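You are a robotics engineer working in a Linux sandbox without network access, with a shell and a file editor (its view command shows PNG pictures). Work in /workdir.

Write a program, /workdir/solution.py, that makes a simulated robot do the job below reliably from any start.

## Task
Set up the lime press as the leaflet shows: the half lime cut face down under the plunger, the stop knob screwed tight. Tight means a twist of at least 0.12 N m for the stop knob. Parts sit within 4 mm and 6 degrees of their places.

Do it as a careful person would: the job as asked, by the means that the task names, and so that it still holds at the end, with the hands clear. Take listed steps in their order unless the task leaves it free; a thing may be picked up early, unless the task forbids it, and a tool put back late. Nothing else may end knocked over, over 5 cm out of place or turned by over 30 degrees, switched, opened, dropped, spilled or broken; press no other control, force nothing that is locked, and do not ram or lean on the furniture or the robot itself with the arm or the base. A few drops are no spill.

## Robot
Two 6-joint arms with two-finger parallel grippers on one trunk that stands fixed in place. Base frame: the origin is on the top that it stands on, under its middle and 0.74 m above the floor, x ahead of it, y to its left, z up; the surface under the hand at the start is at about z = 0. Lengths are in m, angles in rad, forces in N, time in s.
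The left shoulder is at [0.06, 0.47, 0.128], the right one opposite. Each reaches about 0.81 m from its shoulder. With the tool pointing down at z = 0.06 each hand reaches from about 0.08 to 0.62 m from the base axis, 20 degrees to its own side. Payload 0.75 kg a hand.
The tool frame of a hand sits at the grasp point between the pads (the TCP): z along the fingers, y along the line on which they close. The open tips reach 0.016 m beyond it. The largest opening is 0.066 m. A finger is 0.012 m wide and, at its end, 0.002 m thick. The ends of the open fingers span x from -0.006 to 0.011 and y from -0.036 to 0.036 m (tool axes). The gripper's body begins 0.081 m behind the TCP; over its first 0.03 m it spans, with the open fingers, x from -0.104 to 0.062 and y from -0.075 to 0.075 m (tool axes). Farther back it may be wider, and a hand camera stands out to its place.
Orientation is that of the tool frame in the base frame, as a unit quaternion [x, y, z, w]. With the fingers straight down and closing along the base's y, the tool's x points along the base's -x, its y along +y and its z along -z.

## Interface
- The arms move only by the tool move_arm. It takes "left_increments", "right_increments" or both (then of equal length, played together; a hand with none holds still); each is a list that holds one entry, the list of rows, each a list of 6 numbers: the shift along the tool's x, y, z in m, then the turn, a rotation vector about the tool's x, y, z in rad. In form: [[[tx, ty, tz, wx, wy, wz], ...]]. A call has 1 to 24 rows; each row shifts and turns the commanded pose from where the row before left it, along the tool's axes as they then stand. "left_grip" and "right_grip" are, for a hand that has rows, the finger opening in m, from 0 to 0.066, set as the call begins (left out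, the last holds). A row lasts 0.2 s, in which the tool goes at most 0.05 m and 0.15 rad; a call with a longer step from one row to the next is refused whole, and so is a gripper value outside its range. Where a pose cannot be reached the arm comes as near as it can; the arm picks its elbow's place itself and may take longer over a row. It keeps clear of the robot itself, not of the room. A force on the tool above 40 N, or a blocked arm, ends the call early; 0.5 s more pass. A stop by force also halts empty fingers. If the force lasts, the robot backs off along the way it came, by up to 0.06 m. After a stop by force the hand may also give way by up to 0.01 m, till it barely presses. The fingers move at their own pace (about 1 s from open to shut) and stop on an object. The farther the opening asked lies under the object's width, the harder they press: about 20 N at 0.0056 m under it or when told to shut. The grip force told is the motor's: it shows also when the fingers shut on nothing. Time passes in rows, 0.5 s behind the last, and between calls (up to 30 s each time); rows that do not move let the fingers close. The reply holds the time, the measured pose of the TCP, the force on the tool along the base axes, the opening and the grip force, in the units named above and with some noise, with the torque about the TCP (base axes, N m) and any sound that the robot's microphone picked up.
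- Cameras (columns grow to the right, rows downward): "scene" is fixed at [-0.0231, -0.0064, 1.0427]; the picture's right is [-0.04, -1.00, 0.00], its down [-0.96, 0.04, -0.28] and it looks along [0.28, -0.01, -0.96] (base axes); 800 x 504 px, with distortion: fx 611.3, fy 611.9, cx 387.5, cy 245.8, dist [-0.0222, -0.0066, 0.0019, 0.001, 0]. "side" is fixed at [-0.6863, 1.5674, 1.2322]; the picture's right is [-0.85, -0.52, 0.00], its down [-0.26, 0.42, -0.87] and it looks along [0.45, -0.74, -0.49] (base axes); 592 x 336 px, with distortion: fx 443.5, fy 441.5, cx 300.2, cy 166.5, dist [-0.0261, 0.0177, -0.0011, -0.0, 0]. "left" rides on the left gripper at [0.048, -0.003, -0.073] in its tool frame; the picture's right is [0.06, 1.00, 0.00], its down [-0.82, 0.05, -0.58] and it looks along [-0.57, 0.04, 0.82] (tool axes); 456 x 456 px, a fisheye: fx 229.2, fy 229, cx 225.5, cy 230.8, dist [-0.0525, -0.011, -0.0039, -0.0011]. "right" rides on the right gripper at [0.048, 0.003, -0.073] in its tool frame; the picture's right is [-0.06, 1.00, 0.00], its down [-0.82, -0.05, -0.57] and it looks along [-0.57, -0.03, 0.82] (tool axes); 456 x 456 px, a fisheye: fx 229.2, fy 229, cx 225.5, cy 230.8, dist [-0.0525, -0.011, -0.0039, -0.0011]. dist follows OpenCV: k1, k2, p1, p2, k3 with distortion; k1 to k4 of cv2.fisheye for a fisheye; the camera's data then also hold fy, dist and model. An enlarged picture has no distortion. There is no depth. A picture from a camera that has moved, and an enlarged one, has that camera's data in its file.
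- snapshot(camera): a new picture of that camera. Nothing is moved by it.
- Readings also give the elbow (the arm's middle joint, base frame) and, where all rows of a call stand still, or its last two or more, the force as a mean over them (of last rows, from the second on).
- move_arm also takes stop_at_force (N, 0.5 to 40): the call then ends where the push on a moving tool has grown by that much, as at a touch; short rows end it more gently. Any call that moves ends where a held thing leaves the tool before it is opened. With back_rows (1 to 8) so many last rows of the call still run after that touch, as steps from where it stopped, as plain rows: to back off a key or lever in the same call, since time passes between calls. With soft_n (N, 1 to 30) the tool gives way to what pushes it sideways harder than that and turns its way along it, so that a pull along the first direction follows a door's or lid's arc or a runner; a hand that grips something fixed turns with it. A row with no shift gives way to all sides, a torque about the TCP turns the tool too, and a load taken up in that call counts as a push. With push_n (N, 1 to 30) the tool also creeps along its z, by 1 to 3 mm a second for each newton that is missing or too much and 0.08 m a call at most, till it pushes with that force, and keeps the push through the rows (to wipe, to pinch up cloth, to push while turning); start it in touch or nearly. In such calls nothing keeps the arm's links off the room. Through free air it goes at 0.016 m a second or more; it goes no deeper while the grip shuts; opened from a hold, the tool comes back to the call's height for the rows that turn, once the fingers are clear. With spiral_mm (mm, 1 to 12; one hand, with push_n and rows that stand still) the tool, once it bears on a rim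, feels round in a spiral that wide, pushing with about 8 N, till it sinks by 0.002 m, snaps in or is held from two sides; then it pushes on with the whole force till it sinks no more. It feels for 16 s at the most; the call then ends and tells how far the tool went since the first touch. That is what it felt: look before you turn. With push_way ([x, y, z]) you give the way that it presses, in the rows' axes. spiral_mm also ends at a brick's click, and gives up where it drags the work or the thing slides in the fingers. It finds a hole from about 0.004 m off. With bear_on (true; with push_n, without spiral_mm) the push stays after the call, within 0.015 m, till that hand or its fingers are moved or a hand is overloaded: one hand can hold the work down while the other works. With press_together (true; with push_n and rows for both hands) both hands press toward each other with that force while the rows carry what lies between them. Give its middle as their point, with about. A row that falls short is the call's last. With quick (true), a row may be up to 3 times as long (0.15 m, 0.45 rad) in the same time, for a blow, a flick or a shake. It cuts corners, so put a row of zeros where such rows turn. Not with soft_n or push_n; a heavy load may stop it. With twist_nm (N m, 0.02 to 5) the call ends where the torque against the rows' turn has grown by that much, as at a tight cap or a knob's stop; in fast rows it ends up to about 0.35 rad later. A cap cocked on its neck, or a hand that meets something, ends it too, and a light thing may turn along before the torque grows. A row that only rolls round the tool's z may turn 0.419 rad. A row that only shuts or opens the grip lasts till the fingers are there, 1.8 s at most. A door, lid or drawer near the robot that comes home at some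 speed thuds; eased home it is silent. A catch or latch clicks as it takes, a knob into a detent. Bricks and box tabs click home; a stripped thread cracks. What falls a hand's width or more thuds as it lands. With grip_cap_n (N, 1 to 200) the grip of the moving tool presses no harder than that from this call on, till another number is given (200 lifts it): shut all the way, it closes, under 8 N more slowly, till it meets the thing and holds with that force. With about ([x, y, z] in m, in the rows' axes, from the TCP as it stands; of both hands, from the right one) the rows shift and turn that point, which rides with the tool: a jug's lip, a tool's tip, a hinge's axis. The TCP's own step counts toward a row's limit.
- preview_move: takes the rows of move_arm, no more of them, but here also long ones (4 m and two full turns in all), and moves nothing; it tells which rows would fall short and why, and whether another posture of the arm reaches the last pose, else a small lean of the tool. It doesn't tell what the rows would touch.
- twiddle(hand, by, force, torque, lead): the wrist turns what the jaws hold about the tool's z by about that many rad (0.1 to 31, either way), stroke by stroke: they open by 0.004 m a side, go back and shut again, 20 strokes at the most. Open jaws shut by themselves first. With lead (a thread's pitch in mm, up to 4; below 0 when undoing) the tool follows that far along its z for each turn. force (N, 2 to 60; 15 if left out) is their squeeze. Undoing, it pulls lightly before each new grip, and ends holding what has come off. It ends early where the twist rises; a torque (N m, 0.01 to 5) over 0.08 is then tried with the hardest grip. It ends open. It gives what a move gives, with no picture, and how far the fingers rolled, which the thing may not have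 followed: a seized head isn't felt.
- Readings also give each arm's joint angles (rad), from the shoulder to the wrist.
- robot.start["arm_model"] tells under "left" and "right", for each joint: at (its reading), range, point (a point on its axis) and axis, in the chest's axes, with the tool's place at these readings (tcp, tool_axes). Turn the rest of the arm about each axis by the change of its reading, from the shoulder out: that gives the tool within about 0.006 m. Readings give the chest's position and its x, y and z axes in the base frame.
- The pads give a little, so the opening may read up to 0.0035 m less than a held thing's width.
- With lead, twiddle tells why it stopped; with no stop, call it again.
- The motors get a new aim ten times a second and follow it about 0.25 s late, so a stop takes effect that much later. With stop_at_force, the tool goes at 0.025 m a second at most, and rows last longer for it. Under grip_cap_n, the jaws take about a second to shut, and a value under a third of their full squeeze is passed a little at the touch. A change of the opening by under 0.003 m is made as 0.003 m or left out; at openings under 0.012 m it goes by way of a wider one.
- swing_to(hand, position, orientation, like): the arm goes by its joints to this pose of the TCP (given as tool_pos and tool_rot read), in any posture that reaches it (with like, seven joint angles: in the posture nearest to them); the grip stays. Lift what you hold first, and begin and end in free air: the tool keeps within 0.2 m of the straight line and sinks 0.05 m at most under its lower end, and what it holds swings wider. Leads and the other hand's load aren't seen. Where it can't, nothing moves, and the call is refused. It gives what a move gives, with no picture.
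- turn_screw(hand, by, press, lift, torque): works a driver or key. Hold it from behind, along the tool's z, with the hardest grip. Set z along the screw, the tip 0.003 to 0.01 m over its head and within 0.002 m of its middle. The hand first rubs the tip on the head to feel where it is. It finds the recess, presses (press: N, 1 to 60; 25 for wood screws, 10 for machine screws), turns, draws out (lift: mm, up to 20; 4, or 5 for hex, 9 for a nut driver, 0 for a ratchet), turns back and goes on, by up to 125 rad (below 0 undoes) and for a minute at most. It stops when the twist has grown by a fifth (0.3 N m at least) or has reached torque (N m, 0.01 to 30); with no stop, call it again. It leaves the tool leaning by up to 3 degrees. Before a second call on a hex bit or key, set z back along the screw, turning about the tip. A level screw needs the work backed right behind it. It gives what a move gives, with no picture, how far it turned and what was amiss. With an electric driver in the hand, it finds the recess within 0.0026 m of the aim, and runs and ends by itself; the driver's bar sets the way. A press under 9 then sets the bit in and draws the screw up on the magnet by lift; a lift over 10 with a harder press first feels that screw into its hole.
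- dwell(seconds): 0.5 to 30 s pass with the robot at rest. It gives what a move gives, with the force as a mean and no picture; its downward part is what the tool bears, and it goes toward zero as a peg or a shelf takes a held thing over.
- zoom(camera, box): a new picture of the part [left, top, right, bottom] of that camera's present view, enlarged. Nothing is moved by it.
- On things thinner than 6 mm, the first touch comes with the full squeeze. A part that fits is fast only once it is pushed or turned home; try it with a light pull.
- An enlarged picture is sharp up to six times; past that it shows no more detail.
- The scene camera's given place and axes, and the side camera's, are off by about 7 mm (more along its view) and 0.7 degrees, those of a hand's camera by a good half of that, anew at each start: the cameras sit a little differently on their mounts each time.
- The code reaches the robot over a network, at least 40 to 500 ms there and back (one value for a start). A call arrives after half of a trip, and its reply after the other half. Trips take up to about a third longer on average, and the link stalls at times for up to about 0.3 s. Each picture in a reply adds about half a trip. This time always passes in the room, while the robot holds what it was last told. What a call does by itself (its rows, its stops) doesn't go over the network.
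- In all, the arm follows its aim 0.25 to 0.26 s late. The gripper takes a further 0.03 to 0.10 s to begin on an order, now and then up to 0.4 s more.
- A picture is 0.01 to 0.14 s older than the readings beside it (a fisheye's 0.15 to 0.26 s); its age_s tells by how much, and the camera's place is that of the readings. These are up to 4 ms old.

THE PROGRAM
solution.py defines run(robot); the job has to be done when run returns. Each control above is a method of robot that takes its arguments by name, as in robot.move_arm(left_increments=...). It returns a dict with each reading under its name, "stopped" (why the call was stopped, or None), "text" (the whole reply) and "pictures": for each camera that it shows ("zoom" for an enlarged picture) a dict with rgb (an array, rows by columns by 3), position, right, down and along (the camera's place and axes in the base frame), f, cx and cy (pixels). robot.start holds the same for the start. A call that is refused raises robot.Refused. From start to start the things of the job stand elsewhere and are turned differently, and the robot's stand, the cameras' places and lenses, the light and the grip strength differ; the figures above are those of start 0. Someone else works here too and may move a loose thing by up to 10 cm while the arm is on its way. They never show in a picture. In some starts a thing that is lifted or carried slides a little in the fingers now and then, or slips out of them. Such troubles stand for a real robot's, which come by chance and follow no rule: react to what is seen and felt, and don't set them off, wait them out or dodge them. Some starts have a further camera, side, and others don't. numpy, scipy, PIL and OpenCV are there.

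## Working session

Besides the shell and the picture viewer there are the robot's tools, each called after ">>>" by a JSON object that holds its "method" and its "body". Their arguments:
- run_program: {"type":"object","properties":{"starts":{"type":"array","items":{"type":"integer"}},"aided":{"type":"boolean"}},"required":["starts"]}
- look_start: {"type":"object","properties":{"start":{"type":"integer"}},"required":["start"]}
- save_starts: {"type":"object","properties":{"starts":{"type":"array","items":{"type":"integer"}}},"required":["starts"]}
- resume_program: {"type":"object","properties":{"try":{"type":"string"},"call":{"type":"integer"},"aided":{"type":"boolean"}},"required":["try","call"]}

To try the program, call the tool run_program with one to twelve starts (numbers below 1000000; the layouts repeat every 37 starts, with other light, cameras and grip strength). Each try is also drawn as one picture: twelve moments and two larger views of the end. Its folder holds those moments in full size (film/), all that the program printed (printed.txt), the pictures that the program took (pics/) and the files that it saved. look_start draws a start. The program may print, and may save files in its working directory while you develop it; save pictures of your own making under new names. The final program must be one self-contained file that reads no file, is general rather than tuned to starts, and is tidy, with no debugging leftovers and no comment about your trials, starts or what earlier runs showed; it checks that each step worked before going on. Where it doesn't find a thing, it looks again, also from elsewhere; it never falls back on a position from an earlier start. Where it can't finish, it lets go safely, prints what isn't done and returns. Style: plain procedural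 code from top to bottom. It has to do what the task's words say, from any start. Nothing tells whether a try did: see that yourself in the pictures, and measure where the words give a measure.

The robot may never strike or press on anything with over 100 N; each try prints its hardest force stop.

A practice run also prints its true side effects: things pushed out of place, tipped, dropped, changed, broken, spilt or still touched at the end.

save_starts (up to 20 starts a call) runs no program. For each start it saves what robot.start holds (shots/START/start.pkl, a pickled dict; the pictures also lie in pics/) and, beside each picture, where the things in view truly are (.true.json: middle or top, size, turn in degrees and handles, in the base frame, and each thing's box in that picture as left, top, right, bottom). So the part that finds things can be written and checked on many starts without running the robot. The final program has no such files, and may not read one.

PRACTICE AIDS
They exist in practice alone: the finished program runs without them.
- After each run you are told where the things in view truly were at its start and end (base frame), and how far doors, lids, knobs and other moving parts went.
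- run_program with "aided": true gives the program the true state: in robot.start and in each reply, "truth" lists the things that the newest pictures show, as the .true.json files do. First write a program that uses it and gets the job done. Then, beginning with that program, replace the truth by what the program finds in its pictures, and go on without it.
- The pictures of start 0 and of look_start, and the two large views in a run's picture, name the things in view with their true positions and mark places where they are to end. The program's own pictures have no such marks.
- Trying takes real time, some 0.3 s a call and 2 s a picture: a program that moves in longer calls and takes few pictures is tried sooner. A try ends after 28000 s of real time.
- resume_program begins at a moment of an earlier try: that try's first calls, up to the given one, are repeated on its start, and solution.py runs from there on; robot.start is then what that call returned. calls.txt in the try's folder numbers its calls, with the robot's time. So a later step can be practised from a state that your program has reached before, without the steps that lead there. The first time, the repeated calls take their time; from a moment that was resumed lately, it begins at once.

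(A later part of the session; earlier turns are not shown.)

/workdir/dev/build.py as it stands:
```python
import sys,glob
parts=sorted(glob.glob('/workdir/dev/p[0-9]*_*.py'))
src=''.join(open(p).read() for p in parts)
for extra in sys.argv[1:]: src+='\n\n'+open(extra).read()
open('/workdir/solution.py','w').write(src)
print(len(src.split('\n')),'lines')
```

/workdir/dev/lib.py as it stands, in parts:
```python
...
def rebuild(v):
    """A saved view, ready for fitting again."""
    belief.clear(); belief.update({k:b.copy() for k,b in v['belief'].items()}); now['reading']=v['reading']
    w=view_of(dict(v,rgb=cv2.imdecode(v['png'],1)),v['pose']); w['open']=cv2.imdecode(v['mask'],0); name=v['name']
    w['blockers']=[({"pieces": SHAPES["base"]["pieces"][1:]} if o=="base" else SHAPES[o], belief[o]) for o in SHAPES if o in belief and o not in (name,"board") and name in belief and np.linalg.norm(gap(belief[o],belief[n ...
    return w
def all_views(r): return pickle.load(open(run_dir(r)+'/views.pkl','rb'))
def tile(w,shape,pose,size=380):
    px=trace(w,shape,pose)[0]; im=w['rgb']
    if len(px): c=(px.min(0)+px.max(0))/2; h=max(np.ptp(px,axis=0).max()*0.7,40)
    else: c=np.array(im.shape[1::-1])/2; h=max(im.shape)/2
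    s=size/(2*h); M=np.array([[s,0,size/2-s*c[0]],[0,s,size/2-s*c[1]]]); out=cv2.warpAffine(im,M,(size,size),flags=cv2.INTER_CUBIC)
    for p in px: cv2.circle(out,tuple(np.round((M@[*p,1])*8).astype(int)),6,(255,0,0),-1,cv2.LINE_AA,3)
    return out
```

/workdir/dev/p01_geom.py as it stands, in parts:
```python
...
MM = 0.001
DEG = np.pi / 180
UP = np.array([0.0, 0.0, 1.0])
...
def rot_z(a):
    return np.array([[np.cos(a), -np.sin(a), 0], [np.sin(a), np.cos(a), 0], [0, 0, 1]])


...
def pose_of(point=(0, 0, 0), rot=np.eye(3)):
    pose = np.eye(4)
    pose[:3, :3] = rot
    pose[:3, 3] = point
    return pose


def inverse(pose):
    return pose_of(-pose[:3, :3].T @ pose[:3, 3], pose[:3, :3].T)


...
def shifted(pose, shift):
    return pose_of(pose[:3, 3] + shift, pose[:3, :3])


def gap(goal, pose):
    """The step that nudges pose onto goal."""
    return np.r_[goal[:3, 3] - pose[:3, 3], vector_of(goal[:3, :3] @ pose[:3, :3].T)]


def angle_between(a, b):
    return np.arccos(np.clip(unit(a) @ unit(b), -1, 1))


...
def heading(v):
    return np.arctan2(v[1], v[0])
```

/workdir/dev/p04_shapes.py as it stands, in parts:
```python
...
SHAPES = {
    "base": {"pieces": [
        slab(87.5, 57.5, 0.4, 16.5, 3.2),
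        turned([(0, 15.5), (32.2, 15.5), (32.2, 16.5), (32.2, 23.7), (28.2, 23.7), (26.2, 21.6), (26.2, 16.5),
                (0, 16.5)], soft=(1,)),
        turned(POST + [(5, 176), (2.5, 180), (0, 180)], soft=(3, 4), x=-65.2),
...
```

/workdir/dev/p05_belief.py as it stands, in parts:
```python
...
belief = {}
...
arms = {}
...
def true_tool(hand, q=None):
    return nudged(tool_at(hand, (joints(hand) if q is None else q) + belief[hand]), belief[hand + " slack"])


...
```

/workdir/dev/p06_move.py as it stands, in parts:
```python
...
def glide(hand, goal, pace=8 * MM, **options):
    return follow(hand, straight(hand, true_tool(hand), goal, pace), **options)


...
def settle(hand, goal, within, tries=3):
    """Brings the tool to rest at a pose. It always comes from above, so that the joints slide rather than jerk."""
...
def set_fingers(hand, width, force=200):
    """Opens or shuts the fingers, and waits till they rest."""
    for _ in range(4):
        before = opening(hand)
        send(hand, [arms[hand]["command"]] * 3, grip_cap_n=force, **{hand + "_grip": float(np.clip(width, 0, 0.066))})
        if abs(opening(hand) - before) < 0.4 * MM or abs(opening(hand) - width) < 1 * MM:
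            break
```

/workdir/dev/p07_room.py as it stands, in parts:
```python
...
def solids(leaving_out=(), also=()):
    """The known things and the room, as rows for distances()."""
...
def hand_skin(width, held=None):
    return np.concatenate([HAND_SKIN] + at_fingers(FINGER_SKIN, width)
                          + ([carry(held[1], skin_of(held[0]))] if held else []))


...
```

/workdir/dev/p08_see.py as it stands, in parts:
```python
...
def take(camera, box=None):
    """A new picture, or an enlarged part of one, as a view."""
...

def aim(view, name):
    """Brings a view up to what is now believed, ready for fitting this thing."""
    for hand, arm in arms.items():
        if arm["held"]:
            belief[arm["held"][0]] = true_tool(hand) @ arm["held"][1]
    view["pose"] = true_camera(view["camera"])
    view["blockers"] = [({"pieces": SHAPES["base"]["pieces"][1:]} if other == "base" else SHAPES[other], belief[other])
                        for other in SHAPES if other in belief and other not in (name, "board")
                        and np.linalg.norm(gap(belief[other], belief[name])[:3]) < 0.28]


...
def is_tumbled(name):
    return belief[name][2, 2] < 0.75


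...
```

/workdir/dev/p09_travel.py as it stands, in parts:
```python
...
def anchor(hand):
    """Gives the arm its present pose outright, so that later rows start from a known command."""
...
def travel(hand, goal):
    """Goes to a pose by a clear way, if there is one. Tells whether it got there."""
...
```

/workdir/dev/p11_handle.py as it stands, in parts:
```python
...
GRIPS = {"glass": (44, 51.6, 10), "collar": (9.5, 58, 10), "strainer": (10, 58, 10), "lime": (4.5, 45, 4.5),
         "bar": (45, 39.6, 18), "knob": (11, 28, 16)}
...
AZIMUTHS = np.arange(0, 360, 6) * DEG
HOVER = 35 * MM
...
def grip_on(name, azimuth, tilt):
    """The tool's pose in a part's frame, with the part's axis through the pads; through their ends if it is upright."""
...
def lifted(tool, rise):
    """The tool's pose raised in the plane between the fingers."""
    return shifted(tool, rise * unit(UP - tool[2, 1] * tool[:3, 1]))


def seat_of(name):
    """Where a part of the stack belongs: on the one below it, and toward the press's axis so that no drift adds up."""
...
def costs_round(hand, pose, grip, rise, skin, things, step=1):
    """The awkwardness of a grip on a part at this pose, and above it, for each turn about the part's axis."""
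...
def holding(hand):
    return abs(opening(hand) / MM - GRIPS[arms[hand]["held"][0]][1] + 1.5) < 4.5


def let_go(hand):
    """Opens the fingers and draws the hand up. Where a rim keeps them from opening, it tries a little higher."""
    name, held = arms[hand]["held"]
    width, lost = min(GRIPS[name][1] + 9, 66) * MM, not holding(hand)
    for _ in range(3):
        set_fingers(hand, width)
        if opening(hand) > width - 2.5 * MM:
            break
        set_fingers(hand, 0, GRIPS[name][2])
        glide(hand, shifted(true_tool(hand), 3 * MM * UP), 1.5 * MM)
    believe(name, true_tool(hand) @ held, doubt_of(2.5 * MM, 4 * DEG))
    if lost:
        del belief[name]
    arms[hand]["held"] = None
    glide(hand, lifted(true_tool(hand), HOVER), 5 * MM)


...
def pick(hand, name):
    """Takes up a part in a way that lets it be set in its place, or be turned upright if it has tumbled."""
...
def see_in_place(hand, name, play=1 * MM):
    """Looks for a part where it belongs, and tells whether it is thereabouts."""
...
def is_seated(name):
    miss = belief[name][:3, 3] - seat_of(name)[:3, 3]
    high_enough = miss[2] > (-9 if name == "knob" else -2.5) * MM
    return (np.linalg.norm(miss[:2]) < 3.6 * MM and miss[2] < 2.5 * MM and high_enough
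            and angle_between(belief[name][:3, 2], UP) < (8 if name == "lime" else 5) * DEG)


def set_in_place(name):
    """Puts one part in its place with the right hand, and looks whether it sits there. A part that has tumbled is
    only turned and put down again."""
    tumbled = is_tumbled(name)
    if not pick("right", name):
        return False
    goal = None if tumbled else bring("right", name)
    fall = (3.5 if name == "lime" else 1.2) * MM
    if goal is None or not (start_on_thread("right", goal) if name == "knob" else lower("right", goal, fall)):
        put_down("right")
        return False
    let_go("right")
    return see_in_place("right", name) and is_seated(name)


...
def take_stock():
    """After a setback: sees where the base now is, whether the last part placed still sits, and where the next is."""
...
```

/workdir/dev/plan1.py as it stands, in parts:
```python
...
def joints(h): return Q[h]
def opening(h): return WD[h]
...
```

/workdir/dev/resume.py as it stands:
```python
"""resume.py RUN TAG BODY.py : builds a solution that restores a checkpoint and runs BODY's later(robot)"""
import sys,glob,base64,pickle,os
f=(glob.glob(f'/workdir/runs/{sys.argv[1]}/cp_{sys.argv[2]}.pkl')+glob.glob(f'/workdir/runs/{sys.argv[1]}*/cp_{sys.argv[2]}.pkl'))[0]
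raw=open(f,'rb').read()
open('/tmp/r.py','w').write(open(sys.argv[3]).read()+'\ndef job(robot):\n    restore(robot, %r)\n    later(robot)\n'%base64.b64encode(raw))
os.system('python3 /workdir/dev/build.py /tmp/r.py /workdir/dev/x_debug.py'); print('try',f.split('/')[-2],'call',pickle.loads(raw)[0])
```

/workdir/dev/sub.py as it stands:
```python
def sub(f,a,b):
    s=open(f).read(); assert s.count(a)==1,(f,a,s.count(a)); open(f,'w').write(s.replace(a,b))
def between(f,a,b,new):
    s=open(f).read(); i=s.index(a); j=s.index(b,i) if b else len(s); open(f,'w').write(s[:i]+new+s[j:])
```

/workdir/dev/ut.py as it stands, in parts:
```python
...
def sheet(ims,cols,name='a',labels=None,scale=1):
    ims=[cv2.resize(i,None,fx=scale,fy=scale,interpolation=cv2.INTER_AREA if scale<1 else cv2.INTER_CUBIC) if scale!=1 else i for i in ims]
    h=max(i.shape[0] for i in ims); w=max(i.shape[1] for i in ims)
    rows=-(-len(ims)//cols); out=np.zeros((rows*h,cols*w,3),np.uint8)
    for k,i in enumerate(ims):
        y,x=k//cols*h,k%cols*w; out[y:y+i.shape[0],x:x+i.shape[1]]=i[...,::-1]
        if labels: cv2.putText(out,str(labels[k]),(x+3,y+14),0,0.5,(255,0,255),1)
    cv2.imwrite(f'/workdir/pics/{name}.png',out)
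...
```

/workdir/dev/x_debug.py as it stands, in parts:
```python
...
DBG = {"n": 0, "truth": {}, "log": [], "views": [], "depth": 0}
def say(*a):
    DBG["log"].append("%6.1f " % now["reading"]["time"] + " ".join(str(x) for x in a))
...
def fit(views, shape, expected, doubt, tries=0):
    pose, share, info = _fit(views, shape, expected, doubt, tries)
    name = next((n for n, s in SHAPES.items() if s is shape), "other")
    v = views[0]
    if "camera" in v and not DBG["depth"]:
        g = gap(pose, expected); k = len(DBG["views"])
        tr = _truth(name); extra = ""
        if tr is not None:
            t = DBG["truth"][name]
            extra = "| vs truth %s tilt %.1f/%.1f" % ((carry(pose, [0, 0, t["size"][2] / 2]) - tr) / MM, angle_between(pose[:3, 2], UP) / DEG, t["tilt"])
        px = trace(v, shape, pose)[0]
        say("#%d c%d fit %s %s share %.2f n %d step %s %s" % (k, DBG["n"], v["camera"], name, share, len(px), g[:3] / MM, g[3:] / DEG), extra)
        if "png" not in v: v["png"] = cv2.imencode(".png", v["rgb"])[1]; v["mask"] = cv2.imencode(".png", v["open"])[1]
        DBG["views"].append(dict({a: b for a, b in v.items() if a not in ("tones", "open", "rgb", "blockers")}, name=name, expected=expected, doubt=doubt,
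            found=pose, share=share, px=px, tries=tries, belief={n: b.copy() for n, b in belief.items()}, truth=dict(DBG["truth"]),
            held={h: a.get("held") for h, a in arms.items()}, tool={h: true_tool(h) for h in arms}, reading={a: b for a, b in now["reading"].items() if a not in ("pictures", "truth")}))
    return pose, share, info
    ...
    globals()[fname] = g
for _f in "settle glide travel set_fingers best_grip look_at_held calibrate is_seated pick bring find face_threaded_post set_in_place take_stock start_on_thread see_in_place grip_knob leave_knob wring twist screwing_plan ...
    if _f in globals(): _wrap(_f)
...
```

```bash
cd /workdir/dev; cut -c1-230 /workdir/runs/051_start474/debug.txt | grep -v " glide "; python3 - <<'E'
from lib import *
V=all_views('051_start474'); T=[]
for v in V:
    if v['name'] in('lime','strainer'):
        w=rebuild(v); T.append(tile(w,SHAPES[v['name']],v['found']))
d='/workdir/runs/049_start474/pics/'
for n in ('236_zoom','240_zoom','269_zoom','273_zoom','277_zoom'): T.append(cv2.resize(cv2.imread(d+n+'.png')[...,::-1],(380,380)))
sheet(T,4,'a')
E
```

```text
 481.4 c1 anchor left   
 482.3 c2 anchor right   
 483.7 c3 travel right True miss [ 0.  0. -0.] [ 0.1  0.  -0.1] at [ 300. -430.  380.] F [3.2, 0.7, 3.3] 
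 484.6 c4 anchor right   
 484.6 #0 c5 fit scene base share 0.71 n 239 step [ 0.2  1.2 -0.2] [ 0.  -0.  -0.2] | vs truth [-4.3  4.9 -0.7] tilt 0.0/0.0
 484.6 #1 c5 fit scene board share 0.97 n 93 step [ 1.  -3.7  0.4] [-0.  -0.  -0.2] 
 493.3 c7 travel right True miss [ 2.1 -1.4  3.7] [ 0.8 -0.2 -0.2] at [213.8  46.2 238.2] F [-4.9, -12.7, -5.9] 
 493.3 #2 c8 fit right base share 0.85 n 258 step [-0.8 -2.3 -0.6] [-0.1  0.1  0.1] | vs truth [-5.1  2.7 -1.1] tilt 0.1/0.0
 493.3 #3 c8 fit right strainer share 0.70 n 120 step [-0.3  0.   1.3] [ 1.5 -0.1  0. ] | vs truth [-4.1  3.2  0.5] tilt 1.5/0.0
 493.3 c8 see_in_place right strainer True  
 493.3 c8 is_seated strainer True miss [-0.3  0.1  0.9] tilt 1.3 
 493.3 #4 c9 fit right base share 0.86 n 263 step [-0.1 -0.3 -0.3] [-0.  0.  0.] | vs truth [-5.   2.9 -0.8] tilt 0.0/0.0
 502.2 c11 travel right True miss [1.4 1.  0.9] [ 0.2  0.3 -0. ] at [ 298.6 -431.   379.1] F [4.9, 0.3, 2.1] 
 503.1 c12 anchor right   
 503.1 c13 find False  
 511.8 c15 travel right True miss [1.1 0.3 3.4] [ 0.8 -0.2 -0.1] at [230.1  40.9 210.4] F [-3.9, -9.0, -2.6] 
 511.8 #5 c16 fit right base share 0.78 n 324 step [-0.2  1.5 -0.4] [0.1 0.  0. ] | vs truth [-5.2  4.2 -0.9] tilt 0.1/0.0
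 511.8 #6 c17 fit right lime share 0.78 n 128 step [ 0.1 -0.2  0.2] [-0.1 -0.4  0. ] | vs truth [-6.7  2.8  0.5] tilt 9.6/0.0
 511.8 c17 make_out lime True tilt 10 / 0 
 511.8 c17 study lime True tilt 10 / 0 
 511.8 c17 relocate lime   
 511.8 c17 take_stock   (4s)
 511.8 TRUTH {'base': (array([215., 100.,  92.]), 0), 'strainer': (array([214., 100.,  95.]), 0), 'lime': (array([215.,  98., 113.]), 0)}
 511.8 CHECKPOINT fallen 115
 511.8 c17 is_seated lime False miss [ 0.2 -3.9  1.8] tilt 9.6 
```

View /workdir/pics/a.png

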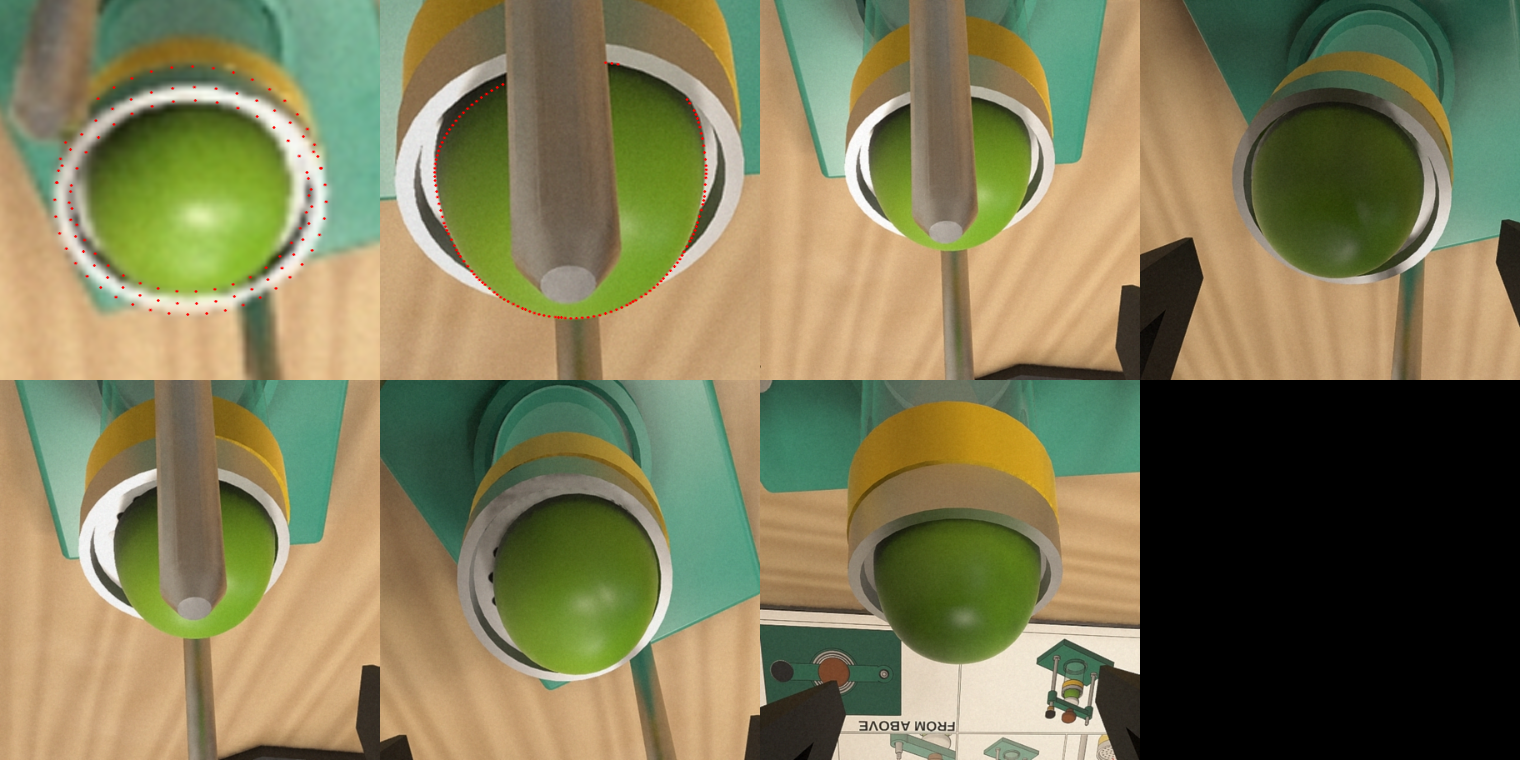

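```bash
cd /workdir/dev; python3 - <<'E'
from sub import *
sub('p11_handle.py','''    width, lost = min(GRIPS[name][1] + 9, 66) * MM, not holding(hand)
''','''    width, lost = min(max(GRIPS[name][1], opening(hand) / MM) + 9, 66) * MM, not holding(hand)
''')
sub('p11_handle.py','''def set_in_place(name):
''','''def centre_lime(hand):
    """A lime that lies in the strainer offers no grip. If a closer look shows it off centre, the fingers push it to
    the middle, closing just over the rim. Tells whether it sits then."""
    set_fingers(hand, 66 * MM)
    for _ in range(4):
        seat, choices = seat_of("lime"), []
        across = 8 * np.cos(AZIMUTHS - heading((inverse(seat) @ belief["lime"])[:3, 3]))**2
        for tilt in np.arange(0, 46, 15) * DEG:
            grip = shifted(grip_on("lime", 0, tilt), 6 * MM * UP)
            costs = costs_round(hand, seat, grip, HOVER, hand_skin(66 * MM), solids(["lime"])) + across
            choices.append((costs.min(), pose_of(rot=rot_z(AZIMUTHS[np.argmin(costs)])) @ grip))
        cost, grip = min(choices, key=lambda choice: choice[0])
        if cost > 60 or not (travel(hand, lifted(seat @ grip, HOVER)) and see_in_place(hand, "lime")):
            return False
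        if is_seated("lime"):
            return True
        goal = seat_of("lime") @ grip
        if glide(hand, lifted(goal, 11 * MM), 5 * MM) and glide(hand, goal, 3 * MM) and settle(hand, goal, 1.4 * MM):
            set_fingers(hand, 44 * MM, GRIPS["lime"][2])
            set_fingers(hand, 66 * MM)
        glide(hand, lifted(true_tool(hand), HOVER), 5 * MM)
    return False


def set_in_place(name):
''')
sub('p11_handle.py','''    tumbled = is_tumbled(name)
    if not pick("right", name):
''','''    tumbled = is_tumbled(name)
    if name == "lime" and not tumbled and np.linalg.norm(gap(belief[name], seat_of(name))[:3]) < 11 * MM:
        return centre_lime("right")
    if not pick("right", name):
''')
sub('x_debug.py','best_rest_ lower"','best_rest_ lower centre_lime"')
E
cat > y2.py <<'E'
def later(robot):
    for h in arms:
        arms[h].update(command=joints(h), adrift=True)
        anchor(h)
    belief.pop("lime")
    belief["base"] = shifted(belief["base"], np.zeros(3))
    for _ in range(3):
        take_stock()
        say("TRUTH", {n: (np.array(t["centre"]) / MM, t["tilt"]) for n, t in DBG["truth"].items() if n in ("lime", "strainer", "base")})
        if "lime" in belief and (is_seated("lime") or set_in_place("lime")):
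            break
    say("TRUTH", {n: (np.array(t["centre"]) / MM, t["tilt"]) for n, t in DBG["truth"].items() if n in ("lime", "strainer", "base")})
E
python3 resume.py 050_start474 lime y2.py
```

```text
1912 lines
try 050_start474 call 98
```

>>> {"method": "resume_program", "body": {"try": "049_start474", "call": 187, "aided": true}}

```text
start 474: the program ran to its end; ended at 534 s after 22 calls; force stops 0; side effects: none; picture: runs/052_start474/film.png
truly, at the start (base frame, m): lime press base middle [0.215, 0.1, 0.092], turned 105.0 degrees; juice glass middle [0.281, -0.338, 0.03], turned -57.0 degrees; drip collar middle [0.224, -0.054, 0.021], turned 26.0 degrees; pip strainer middle [0.137, -0.184, 0.016], turned 1.0 degrees; half lime middle [0.178, -0.387, 0.013], turned 177.0 degrees; plunger bar middle [0.404, -0.128, 0.038], turned 180.0 degrees; stop knob middle [0.252, -0.173, 0.024], turned 61.0 degrees; press board middle [0.257, -0.178, 0.005], turned -90.0 degrees; lime press leaflet middle [0.506, 0.152, 0.133], turned -87.0 degrees
truly, at the end (base frame, m): lime press base middle [0.215, 0.1, 0.092], turned 105.0 degrees; juice glass middle [0.214, 0.101, 0.048], turned 161.0 degrees; drip collar middle [0.213, 0.101, 0.082], turned 18.0 degrees; pip strainer middle [0.214, 0.1, 0.095], turned 86.0 degrees; half lime middle [0.215, 0.098, 0.113], turned 24.0 degrees; plunger bar middle [0.404, -0.127, 0.038], turned 180.0 degrees; stop knob middle [0.252, -0.173, 0.024], turned 61.0 degrees; lime press leaflet middle [0.506, 0.152, 0.133], turned -87.0 degrees; press board middle [0.257, -0.178, 0.005], turned -90.0 degrees
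```

>>> {"method": "resume_program", "body": {"try": "049_start474", "call": 219, "aided": true}}

```text
start 474: the program ran to its end; ended at 584 s after 17 calls; force stops 0; side effects: none; picture: runs/053_start474/film.png
truly, at the start (base frame, m): lime press base middle [0.215, 0.1, 0.092], turned 105.0 degrees; juice glass middle [0.281, -0.338, 0.03], turned -57.0 degrees; drip collar middle [0.224, -0.054, 0.021], turned 26.0 degrees; pip strainer middle [0.137, -0.184, 0.016], turned 1.0 degrees; half lime middle [0.178, -0.387, 0.013], turned 177.0 degrees; plunger bar middle [0.404, -0.128, 0.038], turned 180.0 degrees; stop knob middle [0.252, -0.173, 0.024], turned 61.0 degrees; press board middle [0.257, -0.178, 0.005], turned -90.0 degrees; lime press leaflet middle [0.506, 0.152, 0.133], turned -87.0 degrees
truly, at the end (base frame, m): lime press base middle [0.215, 0.1, 0.092], turned 105.0 degrees; juice glass middle [0.215, 0.101, 0.048], turned 161.0 degrees; drip collar middle [0.215, 0.101, 0.082], turned 13.0 degrees; pip strainer middle [0.216, 0.101, 0.095], turned 78.0 degrees; half lime middle [0.214, 0.101, 0.113], turned 14.0 degrees; plunger bar middle [0.404, -0.127, 0.038], turned 180.0 degrees; stop knob middle [0.252, -0.173, 0.024], turned 61.0 degrees; press board middle [0.257, -0.178, 0.005], turned -90.0 degrees; lime press leaflet middle [0.506, 0.152, 0.133], turned -87.0 degrees
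```

```bash
cd /workdir/runs; for r in 052 053; do echo == $r; grep -E "TRUTH|lime|STOPPED|settle|set_fingers|Error" ${r}_start474/debug.txt | sed 's/array//g; s/  */ /g' | cut -c1-170; done
```

```text
== 052
 511.9 #6 c17 fit right lime share 0.77 n 131 step [ 0.1 -0.2 0.2] [-0.4 -0.1 -0. ] | vs truth [-6.8 2.9 0.5] tilt 9.5/0.0
 511.9 c17 make_out lime True tilt 9 / 0 
 511.9 c17 study lime True tilt 9 / 0 
 511.9 c17 relocate lime 
 511.9 TRUTH {'base': (([215., 100., 92.]), 0), 'strainer': (([214., 100., 95.]), 0), 'lime': (([215., 98., 113.]), 0)}
 511.9 c17 is_seated lime False miss [ 0.1 -3.7 1.7] tilt 9.5 
 514.8 c18 set_fingers right 66.0 -> 65.9 F 0.0 
 533.2 #8 c22 fit right lime share 0.81 n 66 step [-0.2 -2.8 1.5] [-2.5 0.3 0. ] | vs truth [-5.1 3.1 0.4] tilt 2.5/0.0
 533.2 c22 see_in_place right lime True 
 533.2 c22 is_seated lime True miss [-0. -2.7 1.3] tilt 2.5 
 533.2 c22 centre_lime right True (5s)
 533.2 c22 set_in_place lime True (5s)
 533.2 TRUTH {'base': (([215., 100., 92.]), 0), 'strainer': (([214., 100., 95.]), 0), 'lime': (([215., 98., 113.]), 0)}
== 053
 583.6 #6 c17 fit right lime share 0.78 n 144 step [-0. 0.1 -0. ] [ 0.1 0.1 -0. ] | vs truth [-6.3 5.7 -1.1] tilt 6.8/0.0
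 583.6 c17 make_out lime True tilt 7 / 0 
 583.6 c17 study lime True tilt 7 / 0 
 583.6 c17 relocate lime 
 583.6 TRUTH {'base': (([215., 100., 92.]), 0), 'strainer': (([216., 101., 95.]), 0), 'lime': (([214., 101., 113.]), 0)}
 583.6 c17 is_seated lime True miss [-2.6 1.4 0.7] tilt 6.8 
 583.6 TRUTH {'base': (([215., 100., 92.]), 0), 'strainer': (([216., 101., 95.]), 0), 'lime': (([214., 101., 113.]), 0)}
```

```bash
cd /workdir/dev; cat > y3.py <<'E'
def later(robot):
    global lower
    _lower = lower
    def lower(hand, goal, gap_left):
        if OFF:
            goal = shifted(goal, np.array(OFF.pop()) * MM); settle(hand, shifted(goal, 10 * MM * UP), 1.2 * MM)
        return _lower(hand, goal, gap_left)
    T = lambda: say("TRUTH", {n: (np.array(t["centre"]) / MM, t["tilt"]) for n, t in DBG["truth"].items() if n in ("lime", "strainer", "base")})
    for _ in range(4):
        if "lime" in belief and (is_seated("lime") or set_in_place("lime")):
            break
        T()
        take_stock()
    take("right"); T()
E
(echo "OFF = [(6.5, 0, 3)]"; cat y3.py) > /tmp/y4.py; python3 resume.py 050_start474 lime /tmp/y4.py; for r in 048_start372 048_start397 048_start381; do grep "CHECKPOINT lime" /workdir/runs/$r/debug.txt; done
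```

```text
1915 lines
try 050_start474 call 98
 231.7 CHECKPOINT lime 105
 289.3 CHECKPOINT lime 112
 281.3 CHECKPOINT lime 116
```

>>> {"method": "resume_program", "body": {"try": "050_start474", "call": 98, "aided": true}}

```text
start 474: the program ran to its end; ended at 376 s after 67 calls; force stops 0; side effects: none; picture: runs/054_start474/film.png
truly, at the start (base frame, m): lime press base middle [0.215, 0.1, 0.092], turned 105.0 degrees; juice glass middle [0.281, -0.338, 0.03], turned -57.0 degrees; drip collar middle [0.224, -0.054, 0.021], turned 26.0 degrees; pip strainer middle [0.137, -0.184, 0.016], turned 1.0 degrees; half lime middle [0.178, -0.387, 0.013], turned 177.0 degrees; plunger bar middle [0.404, -0.128, 0.038], turned 180.0 degrees; stop knob middle [0.252, -0.173, 0.024], turned 61.0 degrees; press board middle [0.257, -0.178, 0.005], turned -90.0 degrees; lime press leaflet middle [0.506, 0.152, 0.133], turned -87.0 degrees
truly, at the end (base frame, m): lime press base middle [0.215, 0.1, 0.092], turned 105.0 degrees; juice glass middle [0.215, 0.101, 0.048], turned 37.0 degrees; drip collar middle [0.216, 0.101, 0.082], turned 11.0 degrees; pip strainer middle [0.218, 0.1, 0.095], turned 83.0 degrees; half lime middle [0.221, 0.099, 0.115], turned 17.0 degrees; plunger bar middle [0.404, -0.127, 0.038], turned 180.0 degrees; stop knob middle [0.252, -0.173, 0.024], turned 61.0 degrees; lime press leaflet middle [0.506, 0.152, 0.133], turned -87.0 degrees; press board middle [0.257, -0.178, 0.005], turned -90.0 degrees
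```

```bash
cd /workdir/runs; grep -E "TRUTH|is_seated lime|centre_lime|STOPPED|settle|set_fingers|Error|pick|study" 054_start474/debug.txt | sed 's/array//g; s/  */ /g' | cut -c1-140 | tail -22
```

```text
 226.9 c0 is_seated lime False miss [ -32.8 -492.8 -98.9] tilt 0.0 
 228.4 c1 set_fingers right 65.0 -> 66.1 F 0.0 
 249.8 c9 settle right True miss [-1.1 -0.5 0.4] [-0. 0.3 -0.2] at [ 182.8 -385.7 54. ] F [1.2, 0.4, 4.1] 
 253.9 c11 settle right True miss [-0.4 -0. -0.1] [ 0. -0.1 0.3] at [ 182.1 -386.2 19.5] F [0.6, 0.7, 2.7] 
 258.7 c13 set_fingers right 0.0 -> 41.8 F 4.8 
 261.2 c16 pick right lime True (4s)
 294.1 c25 settle right True miss [-1.4 0.4 2.2] [-0.1 -0. 0.2] at [216.2 104. 130.1] F [0.8, 6.8, -0.6] 
 303.9 c32 settle right True miss [ 0.5 -0.2 1. ] [-0. -0.1 -0.2] at [205. 100.4 135. ] F [0.5, 4.6, 2.3] 
 310.2 c36 settle right True miss [-0.7 -0.2 -3.2] [-0.1 0.1 -0.1] at [202. 98.3 140.8] F [0.2, 2.8, 2.7] 
 316.9 c40 settle right True miss [-0.2 0.9 2.8] [ 0.2 -0.2 0. ] at [205.7 99.5 133.3] F [1.1, 5.8, 3.0] 
 320.9 c43 settle right True miss [-0.5 0.7 -0.2] [0.1 0.2 0.1] at [209. 97.6 138.7] F [1.2, 15.7, 1.8] 
 324.5 c45 set_fingers right 54.0 -> 54.2 F 0.0 
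 326.9 c47 is_seated lime False miss [ 5.6 -1.4 3.2] tilt 0.3 
 326.9 TRUTH {'base': (([215., 100., 92.]), 0), 'strainer': (([218., 100., 95.]), 0), 'lime': (([221., 99., 115.]), 6)}
 366.1 c63 study lime True tilt 1 / 6 
 366.1 c63 is_seated lime False miss [ 6. -1.5 5.2] tilt 0.7 
 368.9 c64 set_fingers right 66.0 -> 66.1 F 0.0 
 374.8 c66 is_seated lime True miss [ 0.3 -0.5 0.5] tilt 0.6 
 374.8 c66 centre_lime right True 
 374.8 TRUTH {'base': (([215., 100., 92.]), 0), 'strainer': (([218., 100., 95.]), 0), 'lime': (([221., 99., 115.]), 6)}
```

```bash
cd /workdir/dev; awk '$1>=324' /workdir/runs/054_start474/debug.txt | grep -E "fit|travel" | sed 's/  */ /g' | cut -c1-150; python3 - <<'E'
from lib import *
V=all_views('054_start474'); T=[]
for v in V[-12:]:
    if v['name'] in('lime',):
        w=rebuild(v); T.append(tile(w,SHAPES[v['name']],v['found']))
sheet(T,4,'a')
E
sed -n '/^def fit(/,/^def support/p' p03_fit.py
```

```text
 326.9 #57 c47 fit right base share 0.80 n 358 step [-0.1 -0.4 -0.1] [-0. -0. -0.] | vs truth [-5. 2.9 -0.6] tilt 0.0/0.0
 326.9 #58 c47 fit right lime share 0.89 n 62 step [ 5.8 -1.4 3.3] [-0.1 -0.2 0. ] | vs truth [-4.6 2.8 -0. ] tilt 0.2/6.0
 338.1 c49 travel right True miss [-0.2 0.9 -4. ] [0.1 0.5 0. ] at [ 300.2 -430.9 384. ] F [5.5, 1.2, 4.7] 
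 338.9 #59 c51 fit scene base share 0.72 n 239 step [ 0.7 1.7 -0.2] [ 0. -0. -0.1] | vs truth [-4.2 4.7 -0.7] tilt 0.0/0.0
 338.9 #60 c51 fit scene board share 0.98 n 93 step [ 0.2 -5.5 0.4] [-0. -0. -0.2] | vs truth [-1.3 2. 0.4] tilt 0.0/0.0
 347.8 c53 travel right True miss [ 1.6 -0.7 3.1] [ 0.5 -0.3 -0.1] at [214.8 45.6 238.8] F [-4.6, -11.7, -4.6] 
 347.8 #61 c54 fit right base share 0.82 n 256 step [-1. -2.4 -0.7] [-0.1 0. 0.1] | vs truth [-5.2 2.5 -1.2] tilt 0.1/0.0
 347.8 #62 c54 fit right strainer share 0.65 n 78 step [ 1.2 -0.7 -1.5] [-0.6 0.2 -0. ] | vs truth [-6.5 2.5 -1.9] tilt 0.6/0.0
 347.8 #63 c55 fit right base share 0.84 n 257 step [-0. -0.2 -0.3] [-0. -0. 0.] | vs truth [-5. 2.7 -0.8] tilt 0.0/0.0
 356.6 c57 travel right True miss [0.4 1.5 0.2] [0.1 0.4 0.2] at [ 299.6 -431.5 379.8] F [4.4, 0.5, 5.0] 
 366.1 c61 travel right True miss [ 1.1 -0.3 3.4] [ 0.7 -0.2 -0.1] at [230.7 41.1 208.7] F [-4.1, -9.3, -2.2] 
 366.1 #64 c62 fit right base share 0.78 n 330 step [ 0.1 1.4 -0.6] [ 0.1 -0.1 0. ] | vs truth [-5. 4. -1.1] tilt 0.1/0.0
 366.1 #65 c63 fit right lime share 0.73 n 139 step [ 0.3 -0.6 0.5] [ 0.8 -2.3 0. ] | vs truth [-4.5 2.8 0.4] tilt 0.7/6.0
 374.8 c65 travel right True miss [-1.3 -0.6 4. ] [ 0.3 -0.1 -0. ] at [211.5 101.7 154.1] F [4.7, 20.7, 2.9] 
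 374.8 #66 c66 fit right base share 0.82 n 328 step [ 0.4 -0.5 0.3] [-0.1 0.1 -0. ] | vs truth [-4.7 3.1 -0.2] tilt 0.2/0.0
 374.8 #67 c66 fit right lime share 0.59 n 61 step [ 0.3 -0.6 0.7] [ 0.7 -0.1 0. ] | vs truth [-9.9 3.4 -4.2] tilt 0.7/6.0
def fit(views, shape, expected, doubt, tries=0):
    """The best fit of a shape near the expected pose, searched for from so many seeds in the first view."""
    trust, rough = np.linalg.inv(doubt), []
    for pose in match_holes(views[0], shape["holes"], expected) if "holes" in shape else ():
        spin = pose_of(rot=rot_z(heading(turn_onto(pose[:3, 2], expected[:3, 2]) @ pose[:3, 0] @ expected[:3, :3])))
        edges = [(hole + 1.55 * MM * way, np.cross(UP, way)) for hole in carry(spin, shape["holes"])
                 for way in (rot_z(a * np.pi / 2)[:, 0] for a in range(4))]
        pierced = dict(shape, marks=[np.array(edges).transpose(1, 0, 2)])
        rough.append((*refine(views, pierced, pose @ inverse(spin), expected, trust, (1.2, 1.2))[:2], pierced))
    if not any(share > 0.7 for _, share, _ in rough):
        for pose in [expected] + (first_guesses(views[0], shape, expected, doubt, tries) if tries else []):
            rough.append((*refine(views, shape, pose, expected, trust, (5, 3, 2, 1.4))[:2], shape))
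    marks = [share - 0.002 * gap(expected, pose) @ trust @ gap(expected, pose) for pose, share, _ in rough]
    pose, _, shape = rough[np.argmax(marks)]
    return refine(views, shape, pose, expected, trust, (1.2, 1.0))


def support(view, shape, expected, doubt, tries):
```

View /workdir/pics/a.png

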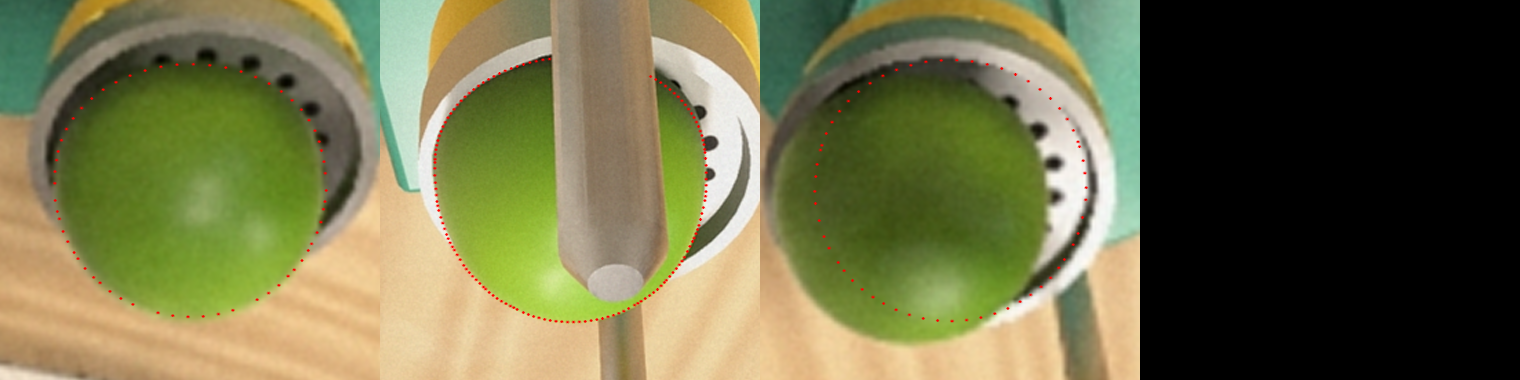

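```bash
cd /workdir/dev; sed -n '/^def view_of(/,/^def project/p' p03_fit.py; sed -n '/^def edge_strength/,/^def match_holes/p' p03_fit.py | head -5; grep -n "^def " p03_fit.py | tr '\n' ' '; grep -n "tones" p0*.py
```

```text
def view_of(picture, pose):
    """A picture with the pose of its camera, and its brightness and two colour contrasts."""
    view = dict(picture, pose=pose, blockers=[])
    red, green, blue = cv2.GaussianBlur(picture["rgb"].astype(np.float32), (0, 0), 0.9).transpose(2, 0, 1)
    view["tones"] = np.dstack([(red + green + blue) / 3 + 25, 2.0 * (green - red), 1.0 * (green - blue)])
    view["open"] = np.ones(red.shape, np.uint8)
    if picture.get("model") == "fisheye":
        rows, cols = np.indices(red.shape)
        view["open"][np.hypot(cols - picture["cx"], rows - picture["cy"]) > 0.47 * red.shape[1]] = 0
    return view


def project(view, points):
5:def turned(profile, soft=(), x=0.0): 17:def slab(half_x, half_y, bottom, top, rounding): 24:def inside(piece, points): 33:def along_line(a, b, spacing): 39:def turned_outline(piece, eye, spacing): 62:def slab_outline(piece, eye, spacing): 75:def outline(shape, eye, spacing): 84:def hidden(points, eye, blockers): 101:def camera_pose(picture): 106:def view_of(picture, pose): 118:def project(view, points): 137:def sampled(image, pixels): 142:def in_sight(view, pixels): 149:def cover(view, points, margin=1.0 * MM): 162:def trace(view, shape, pose): 179:def crossings(view, pixels, normals, reach, faint): 192:def edge_maps(view, shrink, faint): 206:def first_guesses(view, shape, expected, doubt, tries): 234:def match_holes(view, holes, expected): 260:def refine(views, shape, pose, expected, trust, widths): 285:def doubt_of(shift, turn): 290:def fit(views, shape, expected, doubt, tries=0): 307:def support(view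, shape, expected, doubt, tries): p03_fit.py:110:    view["tones"] = np.dstack([(red + green + blue) / 3 + 25, 2.0 * (green - red), 1.0 * (green - blue)])
p03_fit.py:184:    tones = sum(sampled(view["tones"], line + s * side) for s in (-2, -1, 0, 1, 2)) / 5
p03_fit.py:185:    slope = np.linalg.norm(tones[:, 2:] - tones[:, :-2], axis=2) / 2
p03_fit.py:189:    return places, peak * here**3 / (here**3 + (faint * tones[:, 2:-2, 0])**3)
p03_fit.py:194:    tones = cv2.resize(view["tones"], None, fx=1 / shrink, fy=1 / shrink, interpolation=cv2.INTER_AREA)
p03_fit.py:195:    tones = cv2.GaussianBlur(tones, (0, 0), 0.7)
p03_fit.py:196:    gx, gy = cv2.Sobel(tones, -1, 1, 0, scale=1 / 8), cv2.Sobel(tones, -1, 0, 1, scale=1 / 8)
p03_fit.py:201:        strength = ((part / whole)**3 * part / (part + (faint * tones[..., 0])**2)).astype(np.float32)
p03_fit.py:238:    light = np.log(sampled(view["tones"], project(view, carry(expected, plane)))[..., 0])
p08_see.py:164:    tones = np.array([green - red, green - blue, green])
p08_see.py:165:    wood = shown & (tones[0] < np.percentile(tones[0][shown], 20) + 0.05)
p08_see.py:166:    return *(tones - np.median(tones[:, wood], axis=1)[:, None, None]), shown
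```

```bash
cd /workdir/dev; sed -n 179,204p p03_fit.py; sed -n 260,283p p03_fit.py
```

```text
def crossings(view, pixels, normals, reach, faint):
    """Offsets and strengths (0 to 1) of the picture's edges along each normal."""
    offsets = np.arange(-reach - 2, reach + 3)
    line = pixels[:, None] + offsets[:, None] * normals[:, None]
    side = normals[:, None, ::-1] * [1, -1]
    tones = sum(sampled(view["tones"], line + s * side) for s in (-2, -1, 0, 1, 2)) / 5
    slope = np.linalg.norm(tones[:, 2:] - tones[:, :-2], axis=2) / 2
    before, here, after = slope[:, :-2], slope[:, 1:-1], slope[:, 2:]
    peak = (here > before) & (here >= after)
    places = offsets[2:-2] + np.where(peak, 0.5 * (after - before) / np.maximum(2 * here - before - after, 1e-9), 0)
    return places, peak * here**3 / (here**3 + (faint * tones[:, 2:-2, 0])**3)


def edge_maps(view, shrink, faint):
    """Edge strength for eight directions in a shrunk picture."""
    tones = cv2.resize(view["tones"], None, fx=1 / shrink, fy=1 / shrink, interpolation=cv2.INTER_AREA)
    tones = cv2.GaussianBlur(tones, (0, 0), 0.7)
    gx, gy = cv2.Sobel(tones, -1, 1, 0, scale=1 / 8), cv2.Sobel(tones, -1, 0, 1, scale=1 / 8)
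    whole = np.sum(gx * gx + gy * gy, axis=2) + 1e-9
    maps = []
    for a in np.arange(8) * np.pi / 8:
        part = np.sum((gx * np.cos(a) + gy * np.sin(a))**2, axis=2)
        strength = ((part / whole)**3 * part / (part + (faint * tones[..., 0])**2)).astype(np.float32)
        maps.append(cv2.GaussianBlur(strength, (0, 0), 0.8) - 0.7 * cv2.GaussianBlur(strength, (0, 0), 4))
    return np.array(maps)

def refine(views, shape, pose, expected, trust, widths):
    """Pulls the outline onto the edges, narrowing the band it looks in. Gives the pose, the share of the
    outline that lies on edges and the information matrix of the pose."""
    share, information = 0.0, trust
    for width in widths:
        bands = []
        for view in views:
            pixels, normals, slopes = trace(view, shape, pose)
            if len(pixels):
                bands.append((slopes, *crossings(view, pixels, normals, int(3 * width + 2), shape.get("faint", 0.015))))
        if sum(len(band[0]) for band in bands) < 12:
            return pose, 0.0, trust
        slopes, places, strengths = (np.concatenate(column) for column in zip(*bands))
        step, pull = np.zeros(6), gap(expected, pose)
        for _ in range(6):
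            weights = strengths * np.exp(-0.5 * ((places - (slopes @ step)[:, None]) / width)**2)
            total = weights.sum(axis=1)
            aims = (weights * places).sum(axis=1) / (total + 1e-9)
            belief = total / (total + 0.15) / (10 * width**2)
            information = trust + slopes.T @ (slopes * belief[:, None])
            step = np.linalg.solve(information, slopes.T @ (belief * aims) + trust @ pull)
        pose, share = nudged(pose, step), weights.max(axis=1).mean()
    return pose, share, information
```

```bash
cd /workdir/dev; python3 - <<'E'
from sub import *
sub('p08_see.py','''def aim(view, name):
''','''def rind_only(view):
    """The view with nothing left in it but the lime's green, so that no edge of the strainer passes for the lime's."""
    red, green, blue = cv2.GaussianBlur(view["rgb"].astype(np.float32), (0, 0), 0.9).transpose(2, 0, 1)
    rind = np.maximum(green - np.maximum(red, 1.5 * blue), 0) / (green + 20)
    return dict(view, tones=np.dstack([np.full_like(rind, 100), 300 * rind]))


def aim(view, name):
''')
E
cat > t320.py <<'E'
from lib import *
import os
T=[]
for d in sorted(glob.glob('/workdir/runs/04[08]_*')+glob.glob('/workdir/runs/036_*')+glob.glob('/workdir/runs/05[024]_*')):
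    r=d.split('/')[-1]
    try: V=all_views(r)
    except Exception: continue
    for k,v in enumerate(V):
        if v['name']=='lime' and v['tries']==20 and v['expected'][2,3]>0.09 and not v['held']['right'] and 'png' in v:
            w=rebuild(v); p,s,_=fit([rind_only(w)],SHAPES['lime'],v['expected'],v['doubt'],20)
            t=v['truth']; true=(np.array(t['lime']['centre'])-t['base']['centre'])[:2]/MM
            f=lambda P:(P[:3,3]-v['belief']['base'][:3,3])/MM-[*true,0]
            print(r,'old %.2f'%v['share'],f(v['found']),'new %.2f'%s,f(p),'dz %.1f'%((p[2,3]-v['expected'][2,3])/MM),'tilt %.1f'%(angle_between(p[:3,2],UP)/DEG))
            if s<0.75 or r.startswith('054'): T.append(tile(w,SHAPES['lime'],p,260)); T.append(tile(dict(w,rgb=np.repeat(np.clip(rind_only(w)['tones'][...,1:]*2,0,255),3,2).astype(np.uint8)),SHAPES['lime'],p,260))
    del V
sheet(T[-12:],6,'a')
E
python3 t320.py | sed 's/_start/ /; s/  */ /g'
```

```text
036 63 old 0.88 [ -0.7 0.4 100.7] new 0.82 [-0.9 1.5 98.2] dz -0.6 tilt 0.3
036 64 old 0.96 [ 0.4 -0.5 100. ] new 0.80 [ 0.4 -0.2 99. ] dz -0.0 tilt 0.7
036 64 old 0.82 [ 2.2 -0.6 102.2] new 0.65 [ 1.3 -0.4 99.4] dz -1.8 tilt 11.0
036 64 old 0.84 [ 2.3 -2.1 102.3] new 0.65 [ 0.9 -1.5 99.8] dz -3.0 tilt 12.7
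036 65 old 0.94 [-0.1 -0.1 99.2] new 0.72 [ 0.4 0.8 97. ] dz -1.9 tilt 0.2
036 66 old 0.77 [ -0. 0.3 100.2] new 0.89 [ 1.2 1.5 98.8] dz -0.5 tilt 0.7
036 69 old 0.82 [ 0.5 0. 99.8] new 0.82 [-0.4 0.2 96.9] dz -2.2 tilt 0.1
036 70 old 0.86 [ -0.5 0. 100.5] new 0.74 [-1.1 0. 97.6] dz -1.5 tilt 0.2
036 71 old 0.78 [-0.1 -0. 99.7] new 0.83 [ 0.2 1.7 96.7] dz -2.3 tilt 0.3
036 72 old 0.82 [ -0.8 0.2 101.1] new 0.79 [ 2.2 0.3 98.4] dz -0.6 tilt 1.0
036 73 old 0.92 [ -0.1 -0.7 100.1] new 0.87 [-2.1 1.8 98.1] dz -0.7 tilt 2.6
036 74 old 0.87 [ -0.1 0.2 100.6] new 0.89 [-0.5 2.6 99. ] dz -0.1 tilt 1.1
036 77 old 0.90 [ 0.2 0.4 100.7] new 0.84 [-0.5 1.6 98.5] dz -1.1 tilt 0.2
040 59 old 0.97 [ 0.4 0.6 100. ] new 0.80 [ 0.4 -0.2 98.1] dz -1.4 tilt 0.3
040 68 old 0.91 [ 0.5 -0.2 99.4] new 0.55 [ 0.1 0.1 97. ] dz -2.3 tilt 0.1
040 72 old 0.83 [ -0.7 -0.3 100.2] new 0.64 [-0.4 1.1 96.9] dz -2.1 tilt 0.3
040 73 old 0.88 [-0.5 -0.1 99.8] new 0.88 [-2.3 2. 98.1] dz -0.7 tilt 4.0
040 74 old 0.85 [-0.4 0.5 99.8] new 0.84 [-0.8 0.7 99. ] dz -0.1 tilt 0.4
040 77 old 0.87 [ 0.5 0.2 100.2] new 0.82 [-0.1 1.4 97.8] dz -1.3 tilt 0.2
040 78 old 0.79 [ 0.4 -0.6 100.3] new 0.69 [-0.8 -0.4 97.1] dz -2.0 tilt 0.1
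040 79 old 0.79 [ 0.2 0.5 100. ] new 0.64 [-1.2 0.8 96.2] dz -2.7 tilt 0.1
040 80 old 0.76 [ 0.3 -0.7 100.5] new 0.74 [ 0.5 1.4 98.4] dz -0.8 tilt 0.6
040 81 old 0.71 [ 0.2 -0.5 101. ] new 0.63 [-0.8 0.7 98.7] dz -0.5 tilt 0.2
040 82 old 0.85 [ 0.3 0.1 99.6] new 0.79 [-0.2 1.3 97.3] dz -1.9 tilt 0.2
040 82 old 0.63 [ 1.2 -0.7 99. ] new 0.39 [ 1.4 1.3 99.7] dz 0.4 tilt 0.3
040 83 old 0.74 [ -0.9 -0.9 100.5] new 0.59 [-2.8 0.2 96.2] dz -2.8 tilt 0.2
048 371 old 0.88 [ 0.6 0. 99.3] new 0.81 [-0. 0.2 98.3] dz -0.8 tilt 0.2
048 372 old 0.93 [-0.3 0.1 98.8] new 0.80 [ 0.4 0.1 97. ] dz -1.8 tilt 0.0
048 376 old 0.78 [ -0.2 -0.9 101.1] new 0.85 [ 0.4 1.5 98.9] dz -0.4 tilt 0.6
048 378 old 0.86 [ 0.1 -1. 100. ] new 0.84 [-0.6 0.2 97.9] dz -1.2 tilt 0.1
048 381 old 0.87 [ 0.6 -0.1 99.8] new 0.67 [ 0. 0.9 96.8] dz -2.5 tilt 0.2
048 387 old 0.91 [-0.5 -0.6 99.8] new 0.82 [-0.9 -0.3 98.2] dz -1.1 tilt 0.1
048 395 old 0.88 [ 0.1 -0.8 100.8] new 0.57 [-0.7 0.5 97.5] dz -2.1 tilt 0.6
048 396 old 0.84 [ -1.3 0. 100.1] new 0.92 [-0.1 0.9 98.9] dz 0.1 tilt 0.3
048 397 old 0.93 [ -0.5 -0.7 100.1] new 0.90 [ 0.4 1. 97.6] dz -1.3 tilt 0.2
048 399 old 0.78 [ 0.5 0.3 99.9] new 0.83 [ 0.2 1.8 97.3] dz -1.6 tilt 0.2
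048 400 old 0.85 [ -0.3 -0.8 100.5] new 0.85 [-0. 1.5 97.1] dz -2.1 tilt 0.2
048 405 old 0.86 [ 0. -0.4 100.5] new 0.79 [ 0.1 0. 98.4] dz -0.7 tilt 0.2
050 474 old 0.90 [ 0.4 0.1 100.2] new 0.81 [ 0.7 0.3 98.6] dz -0.3 tilt 0.9
052 474 old 0.81 [ -0.3 -0.8 100.9] new 0.87 [ 2.6 -0.1 98.6] dz -0.8 tilt 1.1
054 474 old 0.89 [ 0.5 -0.3 102.5] new 0.76 [ 1.1 0.2 100.6] dz 1.4 tilt 0.8
054 474 old 0.59 [-5.1 0.2 98.3] new 0.75 [ 1.3 1.4 99.3] dz 1.7 tilt 1.3
```

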